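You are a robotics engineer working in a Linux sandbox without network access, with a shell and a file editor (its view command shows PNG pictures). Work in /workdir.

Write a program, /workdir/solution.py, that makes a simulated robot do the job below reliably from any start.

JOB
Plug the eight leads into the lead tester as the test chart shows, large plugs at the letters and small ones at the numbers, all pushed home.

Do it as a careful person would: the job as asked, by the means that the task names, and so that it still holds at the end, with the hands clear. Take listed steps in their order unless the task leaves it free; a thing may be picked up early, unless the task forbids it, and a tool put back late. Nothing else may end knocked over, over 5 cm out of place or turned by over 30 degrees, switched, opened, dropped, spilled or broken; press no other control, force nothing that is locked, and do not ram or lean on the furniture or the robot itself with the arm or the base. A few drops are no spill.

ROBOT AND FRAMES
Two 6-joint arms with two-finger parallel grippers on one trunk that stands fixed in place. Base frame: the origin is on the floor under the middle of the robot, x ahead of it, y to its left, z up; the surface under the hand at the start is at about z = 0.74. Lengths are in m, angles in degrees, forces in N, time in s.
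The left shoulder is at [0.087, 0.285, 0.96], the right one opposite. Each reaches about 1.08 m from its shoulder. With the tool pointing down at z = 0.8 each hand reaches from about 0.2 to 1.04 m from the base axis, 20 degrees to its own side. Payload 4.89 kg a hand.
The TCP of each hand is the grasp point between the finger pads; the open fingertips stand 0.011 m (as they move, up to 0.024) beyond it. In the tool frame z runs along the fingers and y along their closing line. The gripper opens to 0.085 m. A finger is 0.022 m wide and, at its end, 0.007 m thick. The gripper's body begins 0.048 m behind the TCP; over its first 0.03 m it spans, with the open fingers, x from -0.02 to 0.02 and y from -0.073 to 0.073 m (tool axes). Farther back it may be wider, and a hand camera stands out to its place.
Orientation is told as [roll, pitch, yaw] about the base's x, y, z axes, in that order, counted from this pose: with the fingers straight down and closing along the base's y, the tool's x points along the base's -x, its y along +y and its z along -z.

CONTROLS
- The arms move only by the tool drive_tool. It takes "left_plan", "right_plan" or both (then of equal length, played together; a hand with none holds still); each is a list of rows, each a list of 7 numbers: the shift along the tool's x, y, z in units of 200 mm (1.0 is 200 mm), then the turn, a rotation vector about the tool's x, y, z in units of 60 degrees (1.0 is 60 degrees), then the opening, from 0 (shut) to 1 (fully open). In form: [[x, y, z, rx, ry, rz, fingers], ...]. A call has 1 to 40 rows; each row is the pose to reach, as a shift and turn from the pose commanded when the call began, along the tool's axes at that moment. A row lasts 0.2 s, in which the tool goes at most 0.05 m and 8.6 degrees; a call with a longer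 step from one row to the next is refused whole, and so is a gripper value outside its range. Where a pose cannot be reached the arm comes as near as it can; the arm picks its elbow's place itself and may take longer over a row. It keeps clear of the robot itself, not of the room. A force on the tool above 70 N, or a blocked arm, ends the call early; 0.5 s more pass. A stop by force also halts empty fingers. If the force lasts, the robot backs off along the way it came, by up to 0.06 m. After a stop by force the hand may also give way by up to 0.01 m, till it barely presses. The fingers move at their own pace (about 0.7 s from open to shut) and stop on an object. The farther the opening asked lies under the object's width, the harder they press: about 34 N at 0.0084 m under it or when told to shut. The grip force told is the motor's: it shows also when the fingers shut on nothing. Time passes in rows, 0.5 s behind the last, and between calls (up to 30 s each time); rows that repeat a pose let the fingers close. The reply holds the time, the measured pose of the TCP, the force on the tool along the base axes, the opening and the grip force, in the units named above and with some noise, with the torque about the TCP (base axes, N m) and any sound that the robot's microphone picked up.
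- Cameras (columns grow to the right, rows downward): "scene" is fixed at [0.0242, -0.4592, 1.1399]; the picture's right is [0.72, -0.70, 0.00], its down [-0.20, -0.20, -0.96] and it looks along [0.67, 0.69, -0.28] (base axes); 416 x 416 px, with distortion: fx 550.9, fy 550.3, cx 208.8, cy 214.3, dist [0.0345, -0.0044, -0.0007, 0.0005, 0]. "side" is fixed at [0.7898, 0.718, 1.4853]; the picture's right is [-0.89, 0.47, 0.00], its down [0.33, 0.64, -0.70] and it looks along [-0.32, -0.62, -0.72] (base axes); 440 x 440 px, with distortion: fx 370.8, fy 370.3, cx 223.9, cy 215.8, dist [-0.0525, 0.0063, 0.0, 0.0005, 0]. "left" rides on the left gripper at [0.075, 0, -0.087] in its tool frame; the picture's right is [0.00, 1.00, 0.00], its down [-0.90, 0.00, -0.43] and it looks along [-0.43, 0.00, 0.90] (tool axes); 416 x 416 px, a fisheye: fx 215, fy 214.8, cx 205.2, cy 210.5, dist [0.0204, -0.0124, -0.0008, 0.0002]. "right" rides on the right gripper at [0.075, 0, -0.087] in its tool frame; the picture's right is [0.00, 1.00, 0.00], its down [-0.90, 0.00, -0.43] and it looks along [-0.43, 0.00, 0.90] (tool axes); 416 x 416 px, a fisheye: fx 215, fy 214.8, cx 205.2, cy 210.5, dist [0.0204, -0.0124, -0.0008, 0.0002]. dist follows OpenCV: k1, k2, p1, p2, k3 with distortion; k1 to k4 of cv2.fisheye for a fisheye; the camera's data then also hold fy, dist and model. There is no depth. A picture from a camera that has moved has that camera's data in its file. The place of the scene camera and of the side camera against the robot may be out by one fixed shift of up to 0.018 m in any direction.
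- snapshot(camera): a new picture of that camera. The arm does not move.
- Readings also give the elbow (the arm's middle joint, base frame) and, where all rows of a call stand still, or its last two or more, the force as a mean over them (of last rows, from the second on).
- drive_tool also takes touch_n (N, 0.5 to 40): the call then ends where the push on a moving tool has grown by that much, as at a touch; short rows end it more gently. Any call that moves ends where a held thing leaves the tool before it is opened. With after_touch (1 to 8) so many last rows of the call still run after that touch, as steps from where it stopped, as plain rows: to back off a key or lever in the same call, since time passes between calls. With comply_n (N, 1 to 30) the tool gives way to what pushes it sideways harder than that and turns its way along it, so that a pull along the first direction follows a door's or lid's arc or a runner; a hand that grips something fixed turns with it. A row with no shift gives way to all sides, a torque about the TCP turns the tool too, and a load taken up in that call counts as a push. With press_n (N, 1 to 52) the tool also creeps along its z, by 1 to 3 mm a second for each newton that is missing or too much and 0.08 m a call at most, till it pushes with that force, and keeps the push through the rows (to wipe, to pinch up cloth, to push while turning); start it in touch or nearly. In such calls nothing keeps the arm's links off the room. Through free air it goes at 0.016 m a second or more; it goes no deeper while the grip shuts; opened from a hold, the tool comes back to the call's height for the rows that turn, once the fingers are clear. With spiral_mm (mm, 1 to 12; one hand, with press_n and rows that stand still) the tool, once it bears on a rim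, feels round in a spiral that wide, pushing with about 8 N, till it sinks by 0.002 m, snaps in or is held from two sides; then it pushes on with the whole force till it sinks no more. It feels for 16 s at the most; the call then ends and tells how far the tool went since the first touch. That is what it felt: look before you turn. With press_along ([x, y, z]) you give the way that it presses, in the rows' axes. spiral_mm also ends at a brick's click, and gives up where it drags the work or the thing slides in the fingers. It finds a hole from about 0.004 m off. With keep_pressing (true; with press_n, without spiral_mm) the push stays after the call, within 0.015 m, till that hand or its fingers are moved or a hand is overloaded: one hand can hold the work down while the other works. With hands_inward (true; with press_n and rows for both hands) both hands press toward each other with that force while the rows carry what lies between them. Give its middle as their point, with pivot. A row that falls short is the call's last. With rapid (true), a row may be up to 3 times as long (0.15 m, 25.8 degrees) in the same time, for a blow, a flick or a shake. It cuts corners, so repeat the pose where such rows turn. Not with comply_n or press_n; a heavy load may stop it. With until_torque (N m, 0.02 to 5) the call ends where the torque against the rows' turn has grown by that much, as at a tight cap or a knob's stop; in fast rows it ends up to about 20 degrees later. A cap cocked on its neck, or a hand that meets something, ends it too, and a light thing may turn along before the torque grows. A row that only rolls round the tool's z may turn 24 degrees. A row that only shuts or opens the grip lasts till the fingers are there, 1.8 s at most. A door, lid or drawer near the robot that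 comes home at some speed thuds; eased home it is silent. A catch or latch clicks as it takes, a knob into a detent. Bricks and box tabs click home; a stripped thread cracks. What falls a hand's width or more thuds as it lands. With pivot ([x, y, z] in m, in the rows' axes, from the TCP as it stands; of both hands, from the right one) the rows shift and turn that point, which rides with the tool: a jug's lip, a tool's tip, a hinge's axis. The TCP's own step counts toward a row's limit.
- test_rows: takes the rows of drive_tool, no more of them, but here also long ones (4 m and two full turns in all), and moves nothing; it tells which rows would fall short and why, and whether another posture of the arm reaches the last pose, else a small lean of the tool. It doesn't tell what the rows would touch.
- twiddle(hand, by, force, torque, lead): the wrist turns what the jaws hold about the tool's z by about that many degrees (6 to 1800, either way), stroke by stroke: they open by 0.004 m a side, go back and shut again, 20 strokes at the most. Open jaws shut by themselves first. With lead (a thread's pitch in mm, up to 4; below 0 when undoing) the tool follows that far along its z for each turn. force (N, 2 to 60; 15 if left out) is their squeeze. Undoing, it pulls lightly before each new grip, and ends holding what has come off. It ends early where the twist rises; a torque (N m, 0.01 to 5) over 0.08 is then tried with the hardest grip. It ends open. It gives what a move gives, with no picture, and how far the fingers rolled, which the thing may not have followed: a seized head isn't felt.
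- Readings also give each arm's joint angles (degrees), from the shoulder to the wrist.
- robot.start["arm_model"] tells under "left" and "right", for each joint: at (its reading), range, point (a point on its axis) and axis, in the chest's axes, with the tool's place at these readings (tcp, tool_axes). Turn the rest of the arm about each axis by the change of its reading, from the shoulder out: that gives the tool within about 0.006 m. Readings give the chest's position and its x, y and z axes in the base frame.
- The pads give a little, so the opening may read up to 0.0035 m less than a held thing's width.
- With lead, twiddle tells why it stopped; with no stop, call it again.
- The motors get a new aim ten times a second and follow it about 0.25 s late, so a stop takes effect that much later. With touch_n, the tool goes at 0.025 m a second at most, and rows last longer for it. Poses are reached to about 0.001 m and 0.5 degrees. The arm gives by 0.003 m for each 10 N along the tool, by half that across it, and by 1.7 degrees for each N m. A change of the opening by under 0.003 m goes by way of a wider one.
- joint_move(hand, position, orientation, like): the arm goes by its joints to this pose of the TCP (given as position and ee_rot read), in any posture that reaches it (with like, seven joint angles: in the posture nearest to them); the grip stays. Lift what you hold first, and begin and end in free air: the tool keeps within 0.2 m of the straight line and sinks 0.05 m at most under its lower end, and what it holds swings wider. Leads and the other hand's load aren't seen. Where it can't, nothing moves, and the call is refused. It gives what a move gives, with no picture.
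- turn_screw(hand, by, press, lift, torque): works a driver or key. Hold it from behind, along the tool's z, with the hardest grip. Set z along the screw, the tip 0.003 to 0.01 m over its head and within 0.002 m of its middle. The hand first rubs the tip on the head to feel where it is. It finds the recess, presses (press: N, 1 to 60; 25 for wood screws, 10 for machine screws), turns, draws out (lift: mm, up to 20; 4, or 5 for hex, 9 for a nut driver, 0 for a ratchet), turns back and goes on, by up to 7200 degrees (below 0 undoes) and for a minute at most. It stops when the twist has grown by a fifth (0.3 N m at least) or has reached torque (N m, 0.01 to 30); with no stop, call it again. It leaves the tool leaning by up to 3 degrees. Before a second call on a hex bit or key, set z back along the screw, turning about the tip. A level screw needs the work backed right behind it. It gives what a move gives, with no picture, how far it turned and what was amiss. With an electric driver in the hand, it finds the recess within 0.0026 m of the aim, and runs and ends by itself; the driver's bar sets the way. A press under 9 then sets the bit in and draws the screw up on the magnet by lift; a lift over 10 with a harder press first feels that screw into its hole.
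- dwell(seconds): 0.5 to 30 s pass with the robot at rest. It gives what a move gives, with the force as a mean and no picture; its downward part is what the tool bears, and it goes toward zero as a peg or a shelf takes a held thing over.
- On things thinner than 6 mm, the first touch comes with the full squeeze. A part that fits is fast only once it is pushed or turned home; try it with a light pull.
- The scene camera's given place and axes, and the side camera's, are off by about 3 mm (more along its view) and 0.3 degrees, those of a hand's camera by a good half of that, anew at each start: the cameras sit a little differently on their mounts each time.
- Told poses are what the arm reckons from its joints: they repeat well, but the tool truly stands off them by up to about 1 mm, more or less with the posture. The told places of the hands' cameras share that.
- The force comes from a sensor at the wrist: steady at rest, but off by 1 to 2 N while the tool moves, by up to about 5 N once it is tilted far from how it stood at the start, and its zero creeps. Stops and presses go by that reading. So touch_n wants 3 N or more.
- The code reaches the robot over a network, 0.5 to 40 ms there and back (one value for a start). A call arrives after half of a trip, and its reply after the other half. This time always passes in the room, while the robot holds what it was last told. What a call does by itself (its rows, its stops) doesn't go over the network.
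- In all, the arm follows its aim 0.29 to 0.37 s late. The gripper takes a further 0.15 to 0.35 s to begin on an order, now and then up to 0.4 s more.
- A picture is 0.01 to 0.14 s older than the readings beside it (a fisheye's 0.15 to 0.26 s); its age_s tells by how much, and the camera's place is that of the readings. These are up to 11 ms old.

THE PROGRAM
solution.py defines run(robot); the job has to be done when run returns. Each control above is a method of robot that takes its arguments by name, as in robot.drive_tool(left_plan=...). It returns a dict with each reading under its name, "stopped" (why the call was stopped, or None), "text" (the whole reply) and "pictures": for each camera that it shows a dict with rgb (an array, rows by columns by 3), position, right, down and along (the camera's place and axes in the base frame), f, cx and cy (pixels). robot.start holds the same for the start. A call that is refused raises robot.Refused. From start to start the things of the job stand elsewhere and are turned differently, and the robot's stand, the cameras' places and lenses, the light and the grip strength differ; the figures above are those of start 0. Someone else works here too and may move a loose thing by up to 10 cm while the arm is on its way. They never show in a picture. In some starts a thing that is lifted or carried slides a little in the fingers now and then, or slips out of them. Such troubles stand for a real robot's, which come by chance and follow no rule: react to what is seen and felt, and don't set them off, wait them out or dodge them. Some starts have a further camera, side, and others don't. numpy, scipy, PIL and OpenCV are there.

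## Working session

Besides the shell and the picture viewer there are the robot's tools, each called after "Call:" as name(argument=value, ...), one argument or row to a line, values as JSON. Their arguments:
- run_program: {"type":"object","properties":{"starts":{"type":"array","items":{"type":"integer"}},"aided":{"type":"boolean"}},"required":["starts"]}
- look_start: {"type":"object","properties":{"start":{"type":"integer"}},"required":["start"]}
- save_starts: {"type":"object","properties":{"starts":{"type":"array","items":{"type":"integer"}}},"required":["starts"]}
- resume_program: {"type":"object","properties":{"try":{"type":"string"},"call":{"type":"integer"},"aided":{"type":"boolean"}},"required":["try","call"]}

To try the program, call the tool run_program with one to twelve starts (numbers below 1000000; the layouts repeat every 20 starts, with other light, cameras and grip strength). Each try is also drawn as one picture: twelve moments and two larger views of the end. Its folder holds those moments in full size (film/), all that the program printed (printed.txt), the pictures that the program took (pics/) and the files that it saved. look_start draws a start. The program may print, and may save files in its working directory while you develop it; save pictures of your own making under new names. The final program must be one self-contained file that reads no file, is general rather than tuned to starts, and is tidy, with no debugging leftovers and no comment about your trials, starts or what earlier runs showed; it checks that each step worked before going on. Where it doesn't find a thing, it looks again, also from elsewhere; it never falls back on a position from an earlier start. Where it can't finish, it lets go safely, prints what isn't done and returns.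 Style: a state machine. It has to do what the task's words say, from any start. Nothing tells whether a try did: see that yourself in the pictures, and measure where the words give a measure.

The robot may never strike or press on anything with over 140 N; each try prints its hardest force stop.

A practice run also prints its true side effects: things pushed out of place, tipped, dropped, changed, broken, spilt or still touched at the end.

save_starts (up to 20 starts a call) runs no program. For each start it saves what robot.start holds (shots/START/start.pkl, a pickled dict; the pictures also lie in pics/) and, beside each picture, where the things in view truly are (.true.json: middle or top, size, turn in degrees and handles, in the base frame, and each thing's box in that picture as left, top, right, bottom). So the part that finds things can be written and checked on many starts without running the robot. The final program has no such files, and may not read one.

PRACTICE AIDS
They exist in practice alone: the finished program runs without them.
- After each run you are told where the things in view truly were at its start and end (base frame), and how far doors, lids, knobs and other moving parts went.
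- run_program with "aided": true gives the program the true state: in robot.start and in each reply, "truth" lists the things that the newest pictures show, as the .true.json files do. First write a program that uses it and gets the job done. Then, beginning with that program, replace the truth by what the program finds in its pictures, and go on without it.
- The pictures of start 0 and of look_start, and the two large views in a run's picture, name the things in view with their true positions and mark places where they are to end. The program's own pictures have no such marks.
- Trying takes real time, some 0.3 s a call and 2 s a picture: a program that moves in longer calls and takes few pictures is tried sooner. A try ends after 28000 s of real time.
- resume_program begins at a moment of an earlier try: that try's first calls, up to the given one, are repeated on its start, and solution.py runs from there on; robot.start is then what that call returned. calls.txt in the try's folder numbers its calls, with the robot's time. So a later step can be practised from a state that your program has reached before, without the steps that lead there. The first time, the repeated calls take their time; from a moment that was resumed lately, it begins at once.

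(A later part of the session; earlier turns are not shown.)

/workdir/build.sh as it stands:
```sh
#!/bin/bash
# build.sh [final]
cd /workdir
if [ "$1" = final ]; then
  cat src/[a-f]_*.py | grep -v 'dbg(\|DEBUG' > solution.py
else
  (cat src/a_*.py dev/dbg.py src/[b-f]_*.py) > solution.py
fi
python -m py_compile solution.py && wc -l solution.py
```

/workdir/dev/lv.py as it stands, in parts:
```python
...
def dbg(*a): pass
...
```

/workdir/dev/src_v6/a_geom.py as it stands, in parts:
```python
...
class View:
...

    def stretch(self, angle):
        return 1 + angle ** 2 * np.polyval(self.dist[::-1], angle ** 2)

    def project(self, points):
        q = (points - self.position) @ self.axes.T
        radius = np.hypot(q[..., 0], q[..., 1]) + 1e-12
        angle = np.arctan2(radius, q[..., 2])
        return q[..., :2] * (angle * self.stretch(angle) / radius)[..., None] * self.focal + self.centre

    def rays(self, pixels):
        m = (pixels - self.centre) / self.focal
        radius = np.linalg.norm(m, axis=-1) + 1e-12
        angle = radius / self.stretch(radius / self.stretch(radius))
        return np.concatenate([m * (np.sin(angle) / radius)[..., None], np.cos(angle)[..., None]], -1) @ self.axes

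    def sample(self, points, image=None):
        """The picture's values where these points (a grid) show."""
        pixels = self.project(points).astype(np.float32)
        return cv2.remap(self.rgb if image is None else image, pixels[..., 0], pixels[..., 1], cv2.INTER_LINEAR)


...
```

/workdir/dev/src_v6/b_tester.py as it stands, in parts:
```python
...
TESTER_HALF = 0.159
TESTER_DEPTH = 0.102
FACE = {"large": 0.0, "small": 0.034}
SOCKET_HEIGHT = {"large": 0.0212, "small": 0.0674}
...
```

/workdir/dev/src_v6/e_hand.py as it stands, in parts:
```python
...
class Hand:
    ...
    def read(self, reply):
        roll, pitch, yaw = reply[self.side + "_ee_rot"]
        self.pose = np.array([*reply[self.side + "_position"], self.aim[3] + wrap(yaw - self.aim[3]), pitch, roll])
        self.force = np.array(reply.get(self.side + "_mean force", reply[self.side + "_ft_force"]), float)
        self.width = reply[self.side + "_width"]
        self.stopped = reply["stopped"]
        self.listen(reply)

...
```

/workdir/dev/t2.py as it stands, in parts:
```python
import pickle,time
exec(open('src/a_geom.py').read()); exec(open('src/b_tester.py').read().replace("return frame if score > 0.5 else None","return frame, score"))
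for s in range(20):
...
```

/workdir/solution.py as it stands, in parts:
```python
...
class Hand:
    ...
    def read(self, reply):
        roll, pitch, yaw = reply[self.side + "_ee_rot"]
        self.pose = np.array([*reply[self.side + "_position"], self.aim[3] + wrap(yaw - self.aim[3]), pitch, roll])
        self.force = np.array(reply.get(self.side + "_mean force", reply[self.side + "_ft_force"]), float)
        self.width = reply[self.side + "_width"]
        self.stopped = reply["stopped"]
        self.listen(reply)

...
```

```bash
cd /workdir; ./build.sh final; python - <<'EOF'
import ast,re,collections
src=open('solution.py').read(); t=ast.parse(src)
names=collections.Counter(re.findall(r'[A-Za-z_][A-Za-z_0-9]*',src))
# module-level names / methods / attributes used just once
for n in ast.walk(t):
    if isinstance(n,(ast.FunctionDef,ast.ClassDef)) and names[n.name]<2: print('unused def',n.name)
    if isinstance(n,ast.Name) and isinstance(n.ctx,ast.Store) and names[n.id]<2: print('unused name',n.id,n.lineno)
loads={n.attr for n in ast.walk(t) if isinstance(n,ast.Attribute) and isinstance(n.ctx,ast.Load)}
for n in ast.walk(t):
    if isinstance(n,ast.Attribute) and isinstance(n.ctx,ast.Store) and n.attr not in loads: print('unused attr',n.attr,n.lineno)
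for f in ast.walk(t):
    if isinstance(f,ast.FunctionDef):
        st={n.id for n in ast.walk(f) if isinstance(n,ast.Name) and isinstance(n.ctx,ast.Store)}|{a.arg for a in f.args.args}
        ld={n.id for n in ast.walk(f) if isinstance(n,ast.Name) and isinstance(n.ctx,ast.Load)}
        if st-ld-{'_','self'}: print('unused local',f.name,st-ld-{'_','self'})
for n in t.body:
    if isinstance(n,(ast.Import,ast.ImportFrom)):
        for a in n.names:
            if names[a.asname or a.name]<2: print('unused import',a.name)
print(max(len(l) for l in src.split('\n')))
EOF
sed -n '/the job$/,$p' solution.py | sed -n 1,330p
```

```text
1341 solution.py
unused def rays
unused name TESTER_DEPTH 131
unused attr force 694
120
# ---------------------------------------------------------------- the job

CLEAR = TABLE + 0.16                # an empty hand passes over the tester and the leads at this height
COMBING = TABLE + 0.0265            # the TCP's height with the fingertips just off the table
TILTED = 0.027                      # a plug held this high over the table leaves room for the tilted gripper
HANGING = 0.34                      # a plug held this high over the table has its whole lead in the air
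GRIP = {"large": np.array([-0.007, 0, 0.0215]), "small": np.array([-0.007, 0, 0.023])}     # the TCP in a plug's frame
OTHER = {"large": "small", "small": "large"}
TOUCH, PUSH = 4, 15                 # newtons: what ends a careful move, and what presses a plug home
PATIENCE, ATTEMPTS = 4, 12          # tries with one plug before it gives way to the others, and in all
# The camera's places in the tester's frame: ahead, left, up, yaw, pitch.
MEASURE_VIEWS = [(-0.12, 0.10, 0.18, -45, -15), (-0.12, -0.10, 0.18, 45, -15), (-0.16, 0, 0.17, 0, -30)]
CHECK_VIEWS = [(-0.17, 0.06, 0.2, -15, -25), (-0.17, -0.06, 0.2, 15, -25), (-0.07, -0.09, 0.22, 0, 0),
               (-0.07, 0.09, 0.22, 0, 0), (-0.07, 0, 0.22, 0, 0)] + MEASURE_VIEWS


def raised(pose, by):
    return pose + [0, 0, by, 0, 0, 0]


class Job:
    """The state machine. Each state is a method that returns the next one."""

    def __init__(self, robot):
        self.robot = robot
        self.heard = set()
        self.hands = [Hand(robot, "left", self.heard), Hand(robot, "right", self.heard)]
        self.hand = self.hands[0]
        self.tester = self.sockets = self.ground = None
        self.seen = {}                              # the loose plugs, by (lead, kind)
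        self.glimpsed = []                          # all that looked like a plug during a search
        self.readings = []                          # each sighting of a boot's colour, the newest first
        self.seated = []                            # the plugs that have snapped in,
        self.unsure = []                            # and those of them that didn't show at the last check
        self.attempts = collections.Counter()
        self.lead = self.kind = self.lane = self.plug = None
        self.resting = None                         # the hand's pose at which the held plug lies on the table

    def run(self, state):
        while state:
            try:
                state = state()
            except self.robot.Refused as refusal:
                print("A call was refused:", refusal)
                state = self.recover if self.may_try("refusal") else None
        self.report()

    def report(self):
        def names(keys):
            return ", ".join(sorted(LABELS[kind][self.sockets[kind][lead]] for lead, kind in keys))

        missing = set(itertools.product(range(SOCKETS), FACE)) - set(self.seated)
        if self.sockets is None:
            print("Not done: the tester or its chart couldn't be made out, so nothing is plugged in.")
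        elif missing:
            print("Not done: no plug is home in", names(missing))
        elif self.unsure:
            print("All plugs have snapped in, but I couldn't see that they are still home in", names(self.unsure))
        else:
            print("All plugs are home.")

    @property
    def key(self):
        return self.lead, self.kind

    @property
    def tethered(self):
        """Whether the plug at the lead's other end is home."""
        return (self.lead, OTHER[self.kind]) in self.seated

    @property
    def hoisted_height(self):
        return TABLE + (0.17 if self.tethered else HANGING + GRIP[self.kind][2])

    def may_try(self, what):
        self.attempts[what] += 1
        return self.attempts[what] <= ATTEMPTS

    def due(self, kind):
        """The leads whose plug of this kind is yet to go in. A small plug waits for its large one."""
        leads = range(SOCKETS) if kind == "large" else [lead for lead, other in self.seated if other == "large"]
        return [lead for lead in leads if (lead, kind) not in self.seated and self.attempts[lead, kind] < ATTEMPTS]

    def seat(self, lead, kind, back=0.0):
        """The frame of a plug that is home in its socket, or so far short of it."""
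        place = socket_place(kind, self.sockets[kind][lead]) - [BODY[kind][0] / 2 + back, 0, 0]
        return Frame(self.tester.world(place), self.tester.axes)

    def gate(self, lead, kind):
        """The frame of a plug that stands just before its socket."""
        return self.seat(lead, kind, NOSE[kind][0] + 0.007)

    def holding(self, point, yaw, pitch=0.0, roll=0.0):
        """The hand's pose that puts the held plug's middle at this point."""
        return np.array([*(point + turned(yaw, pitch, roll) @ GRIP[self.kind]), yaw, pitch, roll])

    def holds(self):
        return self.hand.opening < self.hand.width - 0.002 and self.hand.width > BODY[self.kind][2] - 0.002

    def in_front(self, point):
        """Whether the point lies on the stretch of table where only leads are to be expected."""
        ahead, left, _ = self.tester.local(point)
        return ahead < -0.03 and abs(left) < 0.3 and point[0] > KEEP_OFF[2]

    def is_plug(self, plug):
        return plug.lead is not None and plug.likeness > (PLAUSIBLE if self.in_front(plug.pose[:3]) else CONVINCING)

    def identify(self, plug):
        """Gives a plug the lead most often read where it lies, since another wire may have come to cover its boot."""
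        if plug.lead is not None:
            self.readings.insert(0, copy.copy(plug))
            leads = [old.lead for old in self.readings if old.lies_like(plug)]
            plug.lead = max(leads, key=leads.count)

    def holds_other_lead(self, view):
        """Whether the boot between the fingers, however deep in their shade, is plainly another lead's."""
        hand, colours = self.hand, self.hand.colours
        colour = hand.boot_colour(view, self.kind, Frame(hand.frame.world(-GRIP[self.kind]), hand.frame.axes))
        shades = np.clip(colours @ colour / np.sum(colours ** 2, 1), 0.15, 1.5)
        misses = np.linalg.norm(shades[:, None] * colours - colour, axis=1) / (np.linalg.norm(colour) + 0.05)
        return misses.min() < min(misses[self.lead] - 0.04, 0.16)

    def shows_home(self, view, lead, kind):
        """Whether the lead's colour shows straight behind the seated plug. Other wires may cover a part of it."""
        colours = (self.hand.boot_colour(view, kind, self.seat(lead, kind, back)) for back in (-0.002, 0.002, 0.006))
        return any(lead_of(colour, self.hand.colours) == lead for colour in colours)

    # ---- moving and looking

    def use(self, hand):
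        if hand is not self.hand:
            self.park(self.hand)
            self.hand = hand

    def park(self, hand):
        if hand.aim[2] < CLEAR - 0.02:
            hand.move([*hand.aim[:2], CLEAR, *hand.aim[3:]])
        hand.move([0.5, hand.sign * 0.62, 1.2, 0])

    def travel(self, pose, **options):
        """Takes the empty hand to a pose, over whatever stands between."""
        hand = self.hand
        top = max(CLEAR, min(hand.aim[2], pose[2]))
        path = []
        if hand.aim[2] < top - 0.02:
            path.append([*hand.aim[:2], top, *hand.aim[3:]])
        if pose[2] < top - 0.02:
            path.append([*pose[:2], top, *pose[3:]])
        return hand.move(*path, pose, **options)

    def descend(self, pose):
        """Lowers the hand to a pose near the table. Returns whether nothing was in the way."""
        if self.hand.move(raised(pose, 0.035), step=0.025):
            self.hand.move(pose, step=0.005, touch_n=TOUCH)
        return math.dist(self.hand.pose[:3], pose[:3]) < 0.0027

    def hoist(self):
        """Lifts the held plug; returns whether it came up freely.

        A loose lead goes up till it hangs; a tethered plug rises toward its other end, so that its wire is slack,
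        and from the second try on it first backs out from under any wire that lies over its nose.
        """
        hand = self.hand
        foot, top = hand.aim.copy(), np.array([*hand.aim[:2], self.hoisted_height, hand.aim[3], 0, 0])
        if self.tethered or not hand.reaches(top):
            top[:2] += 0.45 * (self.seat(self.lead, OTHER[self.kind]).origin - foot[:3])[:2]
        if self.tethered and self.attempts[self.key] > 1:
            foot[:3] += turned(foot[3]) @ [-0.025, 0, 0.002]
        lifted = hand.move(foot, raised(foot, 0.04), top, step=0.01, touch_n=TOUCH)
        self.seen = {key: plug for key, plug in self.seen.items() if key[0] != self.lead}
        self.readings = [old for old in self.readings if old.lead != self.lead and old.distance(self.plug) > 0.012]
        return lifted and self.holds()

    def astride(self, ahead, left=0.0):
        """The hand's pose just off the table at a place in the plug's frame, the fingers along the plug."""
        yaw = self.plug.pose[3]
        return self.hand.feasible([*Frame([*self.plug.pose[:2], COMBING], turned(yaw)).at(ahead, left), yaw])

    def straddle(self, ahead, opening):
        """Sets the fingers down on either side of the plug's axis. Returns whether there was room for them."""
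        hand, pose = self.hand, self.astride(ahead)
        if hand.opening < hand.width - 0.002:
            hand.move(opening=hand.width + 0.004)
        hand.move([*hand.aim[:2], max(hand.aim[2], COMBING + 0.035), *hand.aim[3:]])
        return (self.tester.local(pose[:3])[0] < -0.045
                and hand.move(raised(pose, 0.035), opening=opening, step=0.025, rest=3) and self.descend(pose))

    def look_from(self, point, yaw, pitch=0.0):
        self.travel(pose_for_camera(point, yaw, pitch), opening=FULL_OPENING, rest=2)
        return self.hand.look()

    def look_over(self, point):
        """Looks down on the table round a point and notes the plugs there."""
        point = np.array([min(point[0], self.tester.origin[0] - 0.02), point[1], TABLE + 0.25])
        while not (able := [hand for hand in self.hands if hand.reaches(pose_for_camera(point, 0))]):
            point[:2] += 0.05 * (self.tester.at(-0.15) - point)[:2]
        self.use(self.hand if self.hand in able else able[0])
        sight = Sight(self.look_from(point, 0), self.hand.white)
        self.ground.update(sight)
        for plug in sorted(find_plugs(sight, self.tester, self.hand.colours), key=lambda plug: plug.likeness):
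            self.identify(plug)
            key = plug.lead, plug.kind
            rivals = [other for other, old in self.seen.items() if other == key or old.distance(plug) < 0.012]
            surest = max((self.seen[other].likeness for other in rivals), default=0)
            if key not in self.seated and self.is_plug(plug) and plug.likeness > min(surest, DISTINCT):
                self.seen = {other: old for other, old in self.seen.items() if other not in rivals} | {key: plug}
            if self.in_front(plug.pose[:3]):
                self.glimpsed.append(plug)

    def viewpoints(self):
        """Points over which the table in front of the tester and beside it is seen, the likeliest first."""
        return [self.tester.origin + [x, y, 0] for x, y in (
            (-0.04, 0.25), (-0.2, 0.17), (-0.16, -0.03), (-0.2, -0.23), (-0.03, -0.27),
            (-0.08, -0.14), (-0.08, 0.1), (-0.28, 0.26), (-0.3, 0.0), (-0.27, -0.35), (-0.1, -0.38))]

    def free_spot(self, near):
        """A bare place on the table near a point, where the plug can lie clear of the sockets with a slack wire."""
        spots = Frame([*near[:2], TABLE], self.tester.axes).at(span(0.08, 0.005)[:, None], span(0.08, 0.005)[None])
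        spots = spots.reshape(-1, 3)
        ahead = self.tester.local(spots)[:, 0]
        from_socket = np.linalg.norm(spots - self.gate(self.lead, "large").origin, axis=1)
        unfit = np.maximum(ahead + (0.08 if self.kind == "large" else 0.14), 0) + np.maximum(from_socket - 0.2, 0)
        detour = np.linalg.norm(spots[:, :2] - near[:2], axis=1)
        return spots[np.argmax(np.minimum(self.ground.room(spots), 0.03) - unfit - 0.1 * detour)]

    # ---- states: getting to know the place

    def start(self):
        spotted = (spot_tester(View(self.robot.start["pictures"][hand.side], hand.mount)) for hand in self.hands)
        self.tester = next(filter(None, spotted), None)
        self.use(self.hands[1])
        return self.find_tester

    def find_tester(self):
        places = [(self.tester.at(-0.08, 0, 0.36), self.tester.yaw)] if self.tester else []
        places += [(np.array([x, y, TABLE + 0.4]), 0) for x in (0.42, 0.52) for y in (0.1, -0.1, 0.3)]
        if self.may_try("tester"):
            for point, yaw in places:
                spotted = self.hand.reaches(pose_for_camera(point, yaw)) and spot_tester(self.look_from(point, yaw))
                if spotted:
                    self.tester = spotted
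                    return self.measure_tester
        return self.finish

    def measure_tester(self):
        sightings = []
        for ahead, left, up, yaw, pitch in MEASURE_VIEWS:
            view = self.look_from(self.tester.at(ahead, left, up), self.tester.yaw + yaw, pitch)
            sightings.append((view, spot_marks(view, self.tester)))
        fit = fit_tester(sightings, self.tester, self.hand.mount)
        if fit is None:
            return self.find_tester
        self.tester, self.hand.mount = fit
        self.heard.clear()
        if self.hand.white is None:
            return self.study_chart
        return self.check if self.seated else self.survey

    def study_chart(self):
        """Each hand reads the chart with its own camera; two readings have to agree."""
        for ahead, left, up in [(-0.14, 0, 0.29), (-0.18, 0.06, 0.27), (-0.18, -0.06, 0.31), (-0.11, 0, 0.33)]:
            reading = read_chart(self.look_from(self.tester.at(ahead, left, up), 0, -62), self.tester)
            if reading is None:
                continue
            earlier = self.sockets
            self.hand.white, self.hand.colours, self.sockets = reading
            if earlier is None:
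                self.use(self.hands[0])
                return self.find_tester
            if earlier == self.sockets:
                return self.survey
        self.hand.white = None
        return self.find_tester

    def survey(self):
        self.ground, self.seen = Ground(self.tester, self.hands), {}
        for count, point in enumerate(self.viewpoints(), 1):
            self.look_over(point)
            distinct = [key for key, plug in self.seen.items() if plug.likeness > DISTINCT]
            if count >= 5 and len(distinct + self.seated) == 2 * SOCKETS:
                break
        for key in distinct:
            self.ground.on_table += list(loose_wire([self.seen[key]]) if not self.seated else [self.seen[key].pose[:3]])
        return self.choose

    # ---- states: one plug, from the table into its socket

    def choose(self):
        """The large plugs go in first. Then the small ones, the last laid first, since it lies on top."""
        gates, small = {lead: self.gate(lead, "large") for lead in self.due("large")}, self.due("small")[::-1]
        if gates:
            if self.kind:
                for left in (0.13, -0.13):
                    self.look_over(self.tester.at(-0.17, left))
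            handicaps = {lead: 8 * (self.attempts[lead, "large"] // PATIENCE + ((lead, "large") not in self.seen))
                         for lead in gates}
            self.lead, self.lane = plan_lanes(self.tester, gates, self.seen, self.ground, handicaps)
            self.kind = "large"
        elif small:
            self.lead, self.kind = min(small, key=lambda lead: self.attempts[lead, "small"] // PATIENCE), "small"
        else:
            return self.measure_tester if self.seated else self.finish
        self.attempts[self.key] += 1
        return self.find_plug

    def find_plug(self):
        """Looks where the plug should be, then everywhere; at last takes the nearest half hidden thing for it."""
        last_seen = self.seen.pop(self.key, None)
        self.glimpsed = [last_seen] if last_seen else []
        likeliest = last_seen.frame.at(-0.02) if last_seen else self.seat(self.lead, "large", 0.16).origin
        for place in [likeliest - [0.02, 0, 0]] + self.viewpoints():
            self.look_over(place)
            if self.key in self.seen and self.seen[self.key].likeness > CONVINCING:
                break
        if self.key in self.seen:
            self.plug = self.seen[self.key]
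            return self.approach
        self.attempts[self.key] += 1
        distinct = [plug for plug in self.seen.values() if plug.likeness > DISTINCT]
        hidden = [plug for plug in self.glimpsed if all(plug.distance(other) > 0.012 for other in distinct)]
        if not hidden:
            return self.choose
        self.plug = min(hidden, key=lambda plug: math.dist(plug.pose[:3], likeliest))
        return self.approach

    def approach(self):
        """Picks the hand and the way round for it to turn; the wire likes best to be turned back to the left."""
        point, gate = self.plug.pose[:3], self.gate(*self.key)
        top = np.array([*point[:2], self.hoisted_height])
        turn = wrap(self.plug.pose[3] - self.tester.yaw + 60) - 60
```

```bash
cd /workdir; python - <<'EOF'
import re
p='src/a_geom.py'; s=open(p).read()
i=s.index("    def rays(self, pixels):"); j=s.index("    def sample(self")
rays=s[i:j]; s=s[:i]+s[j:]
s=s.replace('''    def stretch(self, angle):
        return 1 + angle ** 2 * np.polyval(self.dist[::-1], angle ** 2)

''','')
s=s.replace('''        return q[..., :2] * (angle * self.stretch(angle) / radius)[..., None] * self.focal + self.centre
''','''        stretched = angle * (1 + angle ** 2 * np.polyval(self.dist[::-1], angle ** 2))
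        return q[..., :2] * (stretched / radius)[..., None] * self.focal + self.centre
''')
open(p,'w').write(s)
p='src/b_tester.py'; s=open(p).read(); s=s.replace("TESTER_DEPTH = 0.102\n",""); open(p,'w').write(s)
p='src/e_hand.py'; s=open(p).read()
s=s.replace('''reply[self.side + "_ft_force"]), float)
''','''reply[self.side + "_ft_force"]), float)  # dbg(
'''); open(p,'w').write(s)
EOF
grep -n "rays\|TESTER_DEPTH\|stretch" dev/dbg.py dev/lv.py dev/seq.py src/*.py; ./build.sh final; sed -n '/def approach/,$p' solution.py; ./build.sh
```

```text
src/a_geom.py:39:        return self.world(np.stack(np.broadcast_arrays(ahead, left, up), -1))
src/a_geom.py:83:        stretched = angle * (1 + angle ** 2 * np.polyval(self.dist[::-1], angle ** 2))
src/a_geom.py:84:        return q[..., :2] * (stretched / radius)[..., None] * self.focal + self.centre
src/f_job.py:106:        """Whether the point lies on the stretch of table where only leads are to be expected."""
1331 solution.py
    def approach(self):
        """Picks the hand and the way round for it to turn; the wire likes best to be turned back to the left."""
        point, gate = self.plug.pose[:3], self.gate(*self.key)
        top = np.array([*point[:2], self.hoisted_height])
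        turn = wrap(self.plug.pose[3] - self.tester.yaw + 60) - 60
        yaws = self.tester.yaw + np.array([turn, turn - math.copysign(360, turn)])

        def cost(hand, yaw):
            return (abs(hand.feasible([*point, yaw])[3] - yaw) + 3 * (yaw != yaws[0]) + (hand is not self.hand)
                    + 2 * self.attempts[self.key, hand.side] + 30 * (not hand.reaches(gate.at(0, 0, 0.08)))
                    + 30 * (not hand.reaches(top)) + 300 * (not hand.reaches(point)))

        hand, yaw = min(itertools.product(self.hands, yaws), key=lambda way: cost(*way))
        if cost(hand, yaw) > 100:
            return self.choose
        self.use(hand)
        self.attempts[self.key, hand.side] += 1
        self.plug.pose[3] = yaw
        return self.inspect

    def inspect(self):
        """Measures the plug in two close views."""
        hand, yaw = self.hand, self.plug.pose[3]
        frame, patches = Frame(self.plug.pose[:3], turned(yaw)), []
        for left, go in ((0.055, self.travel), (-0.055, hand.move)):
            go([*frame.at(0.025, left, 0.12), yaw], opening=FULL_OPENING, rest=2)
            patches.append(Patch(Sight(hand.look(), hand.white).without(self.plug.neighbours), frame.origin))
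        plug = Plug(self.kind, [*frame.origin, yaw, 0, 0], patches, FREE, hand.colours)
        self.identify(plug)
        if plug.likeness > PLAUSIBLE:
            self.plug = plug
        if self.is_plug(plug) and plug.lead == self.lead:
            self.seen[self.key] = plug
            return self.grasp
        return self.comb if plug.likeness > 0.5 and self.in_front(self.plug.pose[:3]) else self.choose

    def grasp(self):
        """Takes the plug by its flanks. The width of the grip tells whether it holds just those."""
        hand, (length, width, height) = self.hand, BODY[self.kind]
        point, (yaw, pitch, _) = self.plug.pose[:3].copy(), self.plug.pose[3:]
        if point[2] < TABLE + height / 2 + 0.003 and abs(pitch) < 7:
            point[2], pitch = TABLE + height / 2, 0.0
        point[2] = max(point[2], TABLE + height / 2 + length / 2 * math.sin(math.radians(abs(pitch))))
        follows = self.attempts[self.key] % 3 != 0 or pitch == 0
        self.resting = hand.feasible(self.holding(point, yaw, pitch * follows))
        askew = length * abs(math.sin(math.radians(self.resting[3] - yaw)))
        over = hand.move(raised(self.resting, 0.1), opening=width + 0.007 + askew, rest=3)
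        if not (over and self.descend(self.resting)):
            return self.tug if self.attempts[self.key] % 2 else self.comb
        hand.move(opening=width - 0.003)
        gentle = hand.width
        hand.move(opening=0 if gentle < width + 0.00055 else None)
        if not self.holds():
            return self.let_go
        if hand.width < width - 0.0018:
            return self.topple
        if gentle > width + 0.00055:
            return self.shift if self.attempts[self.key] % 2 else self.comb
        return self.lift if follows and hand.reaches(self.gate(*self.key).at(0, 0, 0.08)) else self.shift

    def lift(self):
        if not self.hoist() or self.holds_other_lead(self.hand.look()):
            return self.put_back
        return self.carry if self.tethered else self.lay

    def lay(self):
        """Lowers the hanging lead along its lane, so that the small plug lands on free table."""
        hand, gate, (angle, length) = self.hand, self.gate(*self.key), self.lane
        lane = Frame([*gate.origin[:2], TABLE], turned(self.tester.yaw + angle))
        start = 0.135 - length / 0.7
        top, *way_down = (self.holding(lane.at(*place), lane.yaw) for place in (
            (start, 0.008, HANGING), (start, 0.008, 0.26), (start + 0.02, 0.008, 0.21), (0, 0, 0.125)))
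        self.resting = self.holding(self.free_spot(gate.at(-0.05)) + UP * BODY["large"][2] / 2, self.tester.yaw)
        laid = (hand.move(top, step=0.03, rest=3) and self.holds()
                and hand.move(*way_down, self.holding(lane.at(0, 0, 0.1), self.tester.yaw), step=0.02))
        return self.present if laid and self.holds() else self.put_back

    def carry(self):
        gate, yaw = self.gate(*self.key), self.tester.yaw
        way = self.holding(gate.at(-0.06, 0, 0.08), yaw), self.holding(gate.at(0, 0, 0.045), yaw)
        return self.present if self.hand.move(*way, step=0.01, touch_n=TOUCH) and self.holds() else self.put_back

    def present(self):
        """Lowers the plug before its socket. A look tells that it is the right one and that the tester hasn't moved."""
        hand = self.hand
        pose = self.holding(self.gate(*self.key).origin, self.tester.yaw)
        hand.move(pose, step=0.006, touch_n=TOUCH, rest=2)
        view = hand.look()
        if all(spot_label(view, self.tester, kind, index, 0.004) is None for kind in FACE for index in range(SOCKETS)):
            self.ground = None
        ready = self.ground and self.holds() and hand.pose[2] < pose[2] + 0.003 and not self.holds_other_lead(view)
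        return self.insert if ready else self.withdraw

    def insert(self):
        """Pushes the plug in till it snaps. One that is cocked gets a loose grip for a moment, to right itself."""
        hand = self.hand
        self.heard.discard(SEATING)
        for spiral, afresh in ((6, True), (3, False), (12, True), (3, False)):
            if afresh:
                hand.move(self.holding(self.seat(*self.key, NOSE[self.kind][0] + 0.003).origin, self.tester.yaw),
                          step=0.005)
            else:
                hand.move(opening=hand.width - 0.001)
                hand.move([*hand.aim[:3], self.tester.yaw], opening=0, rest=6)
            if SEATING not in self.heard:
                hand.feel_in(PUSH, spiral)
            if SEATING in self.heard:
                self.seated.append(self.key)
                return self.let_go
            if not self.holds():
                return self.let_go
        hand.move(self.holding(self.gate(*self.key).origin, self.tester.yaw), step=0.005)
        return self.withdraw

    def let_go(self):
        hand = self.hand
        hand.move(opening=max(hand.width, BODY[self.kind][2]) + 0.008)
        away = hand.frame.at(0, 0, 0.04)
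        hand.move([*away, *hand.aim[3:]], [*away[:2], max(away[2], CLEAR), hand.aim[3]], step=0.025)
        if self.ground is None:
            return self.find_tester
        return self.measure_tester if UNSEATING in self.heard else self.choose

    # ---- states: setting things right

    def withdraw(self):
        """Takes a plug that didn't get into its socket away from the tester."""
        place, yaw = self.hand.aim[:2], self.hand.aim[3]
        self.hand.move([*place, TABLE + 0.14, yaw], [*(place + self.resting[:2]) / 2, TABLE + 0.14, self.resting[3]],
                       step=0.02)
        return self.put_back

    def put_back(self):
        if self.holds():
            self.descend(self.resting)
        return self.let_go

    def shift(self, roll=0.0, held_at=0.0):
        """Moves a plug that lies awkwardly to a free spot."""
        hand = self.hand
        lying = self.free_spot(self.plug.pose[:3]) + UP * (TILTED if roll else BODY[self.kind][2] / 2)
        self.resting = self.holding(lying + held_at * turned(hand.aim[3])[:, 0], hand.aim[3], 0, roll)
        if hand.move(raised(hand.aim, 0.035), raised(self.resting, 0.035), step=0.01, touch_n=TOUCH):
            self.descend(self.resting)
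        else:
            self.descend(self.holding([*hand.aim[:2], lying[2]], hand.aim[3]))
        return self.let_go

    def topple(self):
        """Tilts a plug that lies on its side, so that it falls flat when let go; the other way each time.

        A loose lead's plug is tilted while the lead hangs, so that no twist in the wire rolls it back.
        """
        hand, yaw = self.hand, self.tester.yaw
        roll = math.copysign(58, self.tester.local(hand.aim[:3])[1]) * (-1) ** self.attempts[self.key, "topple"]
        self.attempts[self.key, "topple"] += 1
        if self.tethered:
            return self.shift(roll)
        spot = Frame(self.free_spot(self.gate(*self.key).at(-0.06)) + UP * TILTED, self.tester.axes)
        if not (self.hoist() and hand.move(self.holding(spot.at(-0.07, 0, 0.28), yaw, 0, roll), step=0.03, rest=3)):
            return self.put_back
        self.descend(self.holding(spot.origin, yaw, 0, roll))
        return self.let_go

    def tug(self):
        """Pinches a crowded plug by its boot or its nose, draws it out that way and moves it to a free spot."""
        hand, end = self.hand, BODY[self.kind][0] / 2 + 0.013
        for ahead, width in ((-end, BOOT[1]), (end, NOSE[self.kind][1])):
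            if self.straddle(ahead, width + 0.006):
                hand.move(opening=0)
                if hand.width < 0.003:
                    return self.let_go
                hand.move(self.astride(2 * ahead), step=0.005, touch_n=TOUCH)
                return self.shift(held_at=ahead)
        return self.comb

    def comb(self):
        """Frees a plug from what lies against it or over it.

        The fingers slide astride along it, sway, and then draw it out the way they came.
        """
        hand, width = self.hand, BODY[self.kind][1]
        for start in (-0.025, 0.03, -0.042, 0.045)[::1 if self.attempts[self.key] % 4 else -1]:
            if self.straddle(start, width + 0.009):
                stroke = (-math.copysign(0.025, start), 0), (0, 0), (0, 0.018), (0, -0.018), (0, 0)
                hand.move(*(self.astride(*place) for place in stroke), step=0.005, touch_n=TOUCH)
                hand.move(opening=width - 0.003)
                if self.holds():
                    hand.move(self.astride(math.copysign(0.04, start)), step=0.005, touch_n=TOUCH)
                break
        return self.let_go

    def recover(self):
        """After a refused call: frees the hand and begins again with the tester."""
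        self.ground = None
        return self.withdraw if self.kind and self.holds() else self.find_tester

    # ---- states: the end

    def check(self):
        """Looks till each plug has shown at its socket. Where a socket shows empty, its plug is due again."""
        shown, empty = set(), set()
        for count, (ahead, left, up, yaw, pitch) in enumerate(CHECK_VIEWS):
            if count >= 2 and shown | empty >= set(self.seated):
                break
            view = self.look_from(self.tester.at(ahead, left, up), self.tester.yaw + yaw, pitch)
            for lead, kind in self.seated:
                if spot_socket(view, self.tester, kind, self.sockets[kind][lead], 0.003) is not None:
                    empty.add((lead, kind))
                elif self.shows_home(view, lead, kind):
                    shown.add((lead, kind))
        self.seated = [key for key in self.seated if key not in empty]
        self.unsure = [key for key in self.seated if key not in shown]
        for key in self.unsure:
            if self.attempts[key, "press"] < 2:
                self.lead, self.kind = key
                return self.press_home
        return self.survey if self.due("large") or self.due("small") else self.finish

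    def press_home(self):
        """Pushes a plug that doesn't show at its socket once more. If the fingers find none there, it is due again."""
        pose = self.holding(self.seat(*self.key, 0.002).origin, self.tester.yaw)
        self.use(max(self.hands, key=lambda hand: hand.clearance(pose[:3])))
        self.attempts[self.key, "press"] += 1
        if self.travel(raised(pose, 0.1), opening=BODY[self.kind][1] + 0.016, rest=3) and self.descend(pose):
            self.hand.move(opening=0)
            if self.holds():
                self.hand.feel_in(PUSH, 3)
            else:
                self.seated.remove(self.key)
        return self.let_go

    def finish(self):
        self.park(self.hand)


def run(robot):
    job = Job(robot)
    job.run(job.start)
1397 solution.py
```

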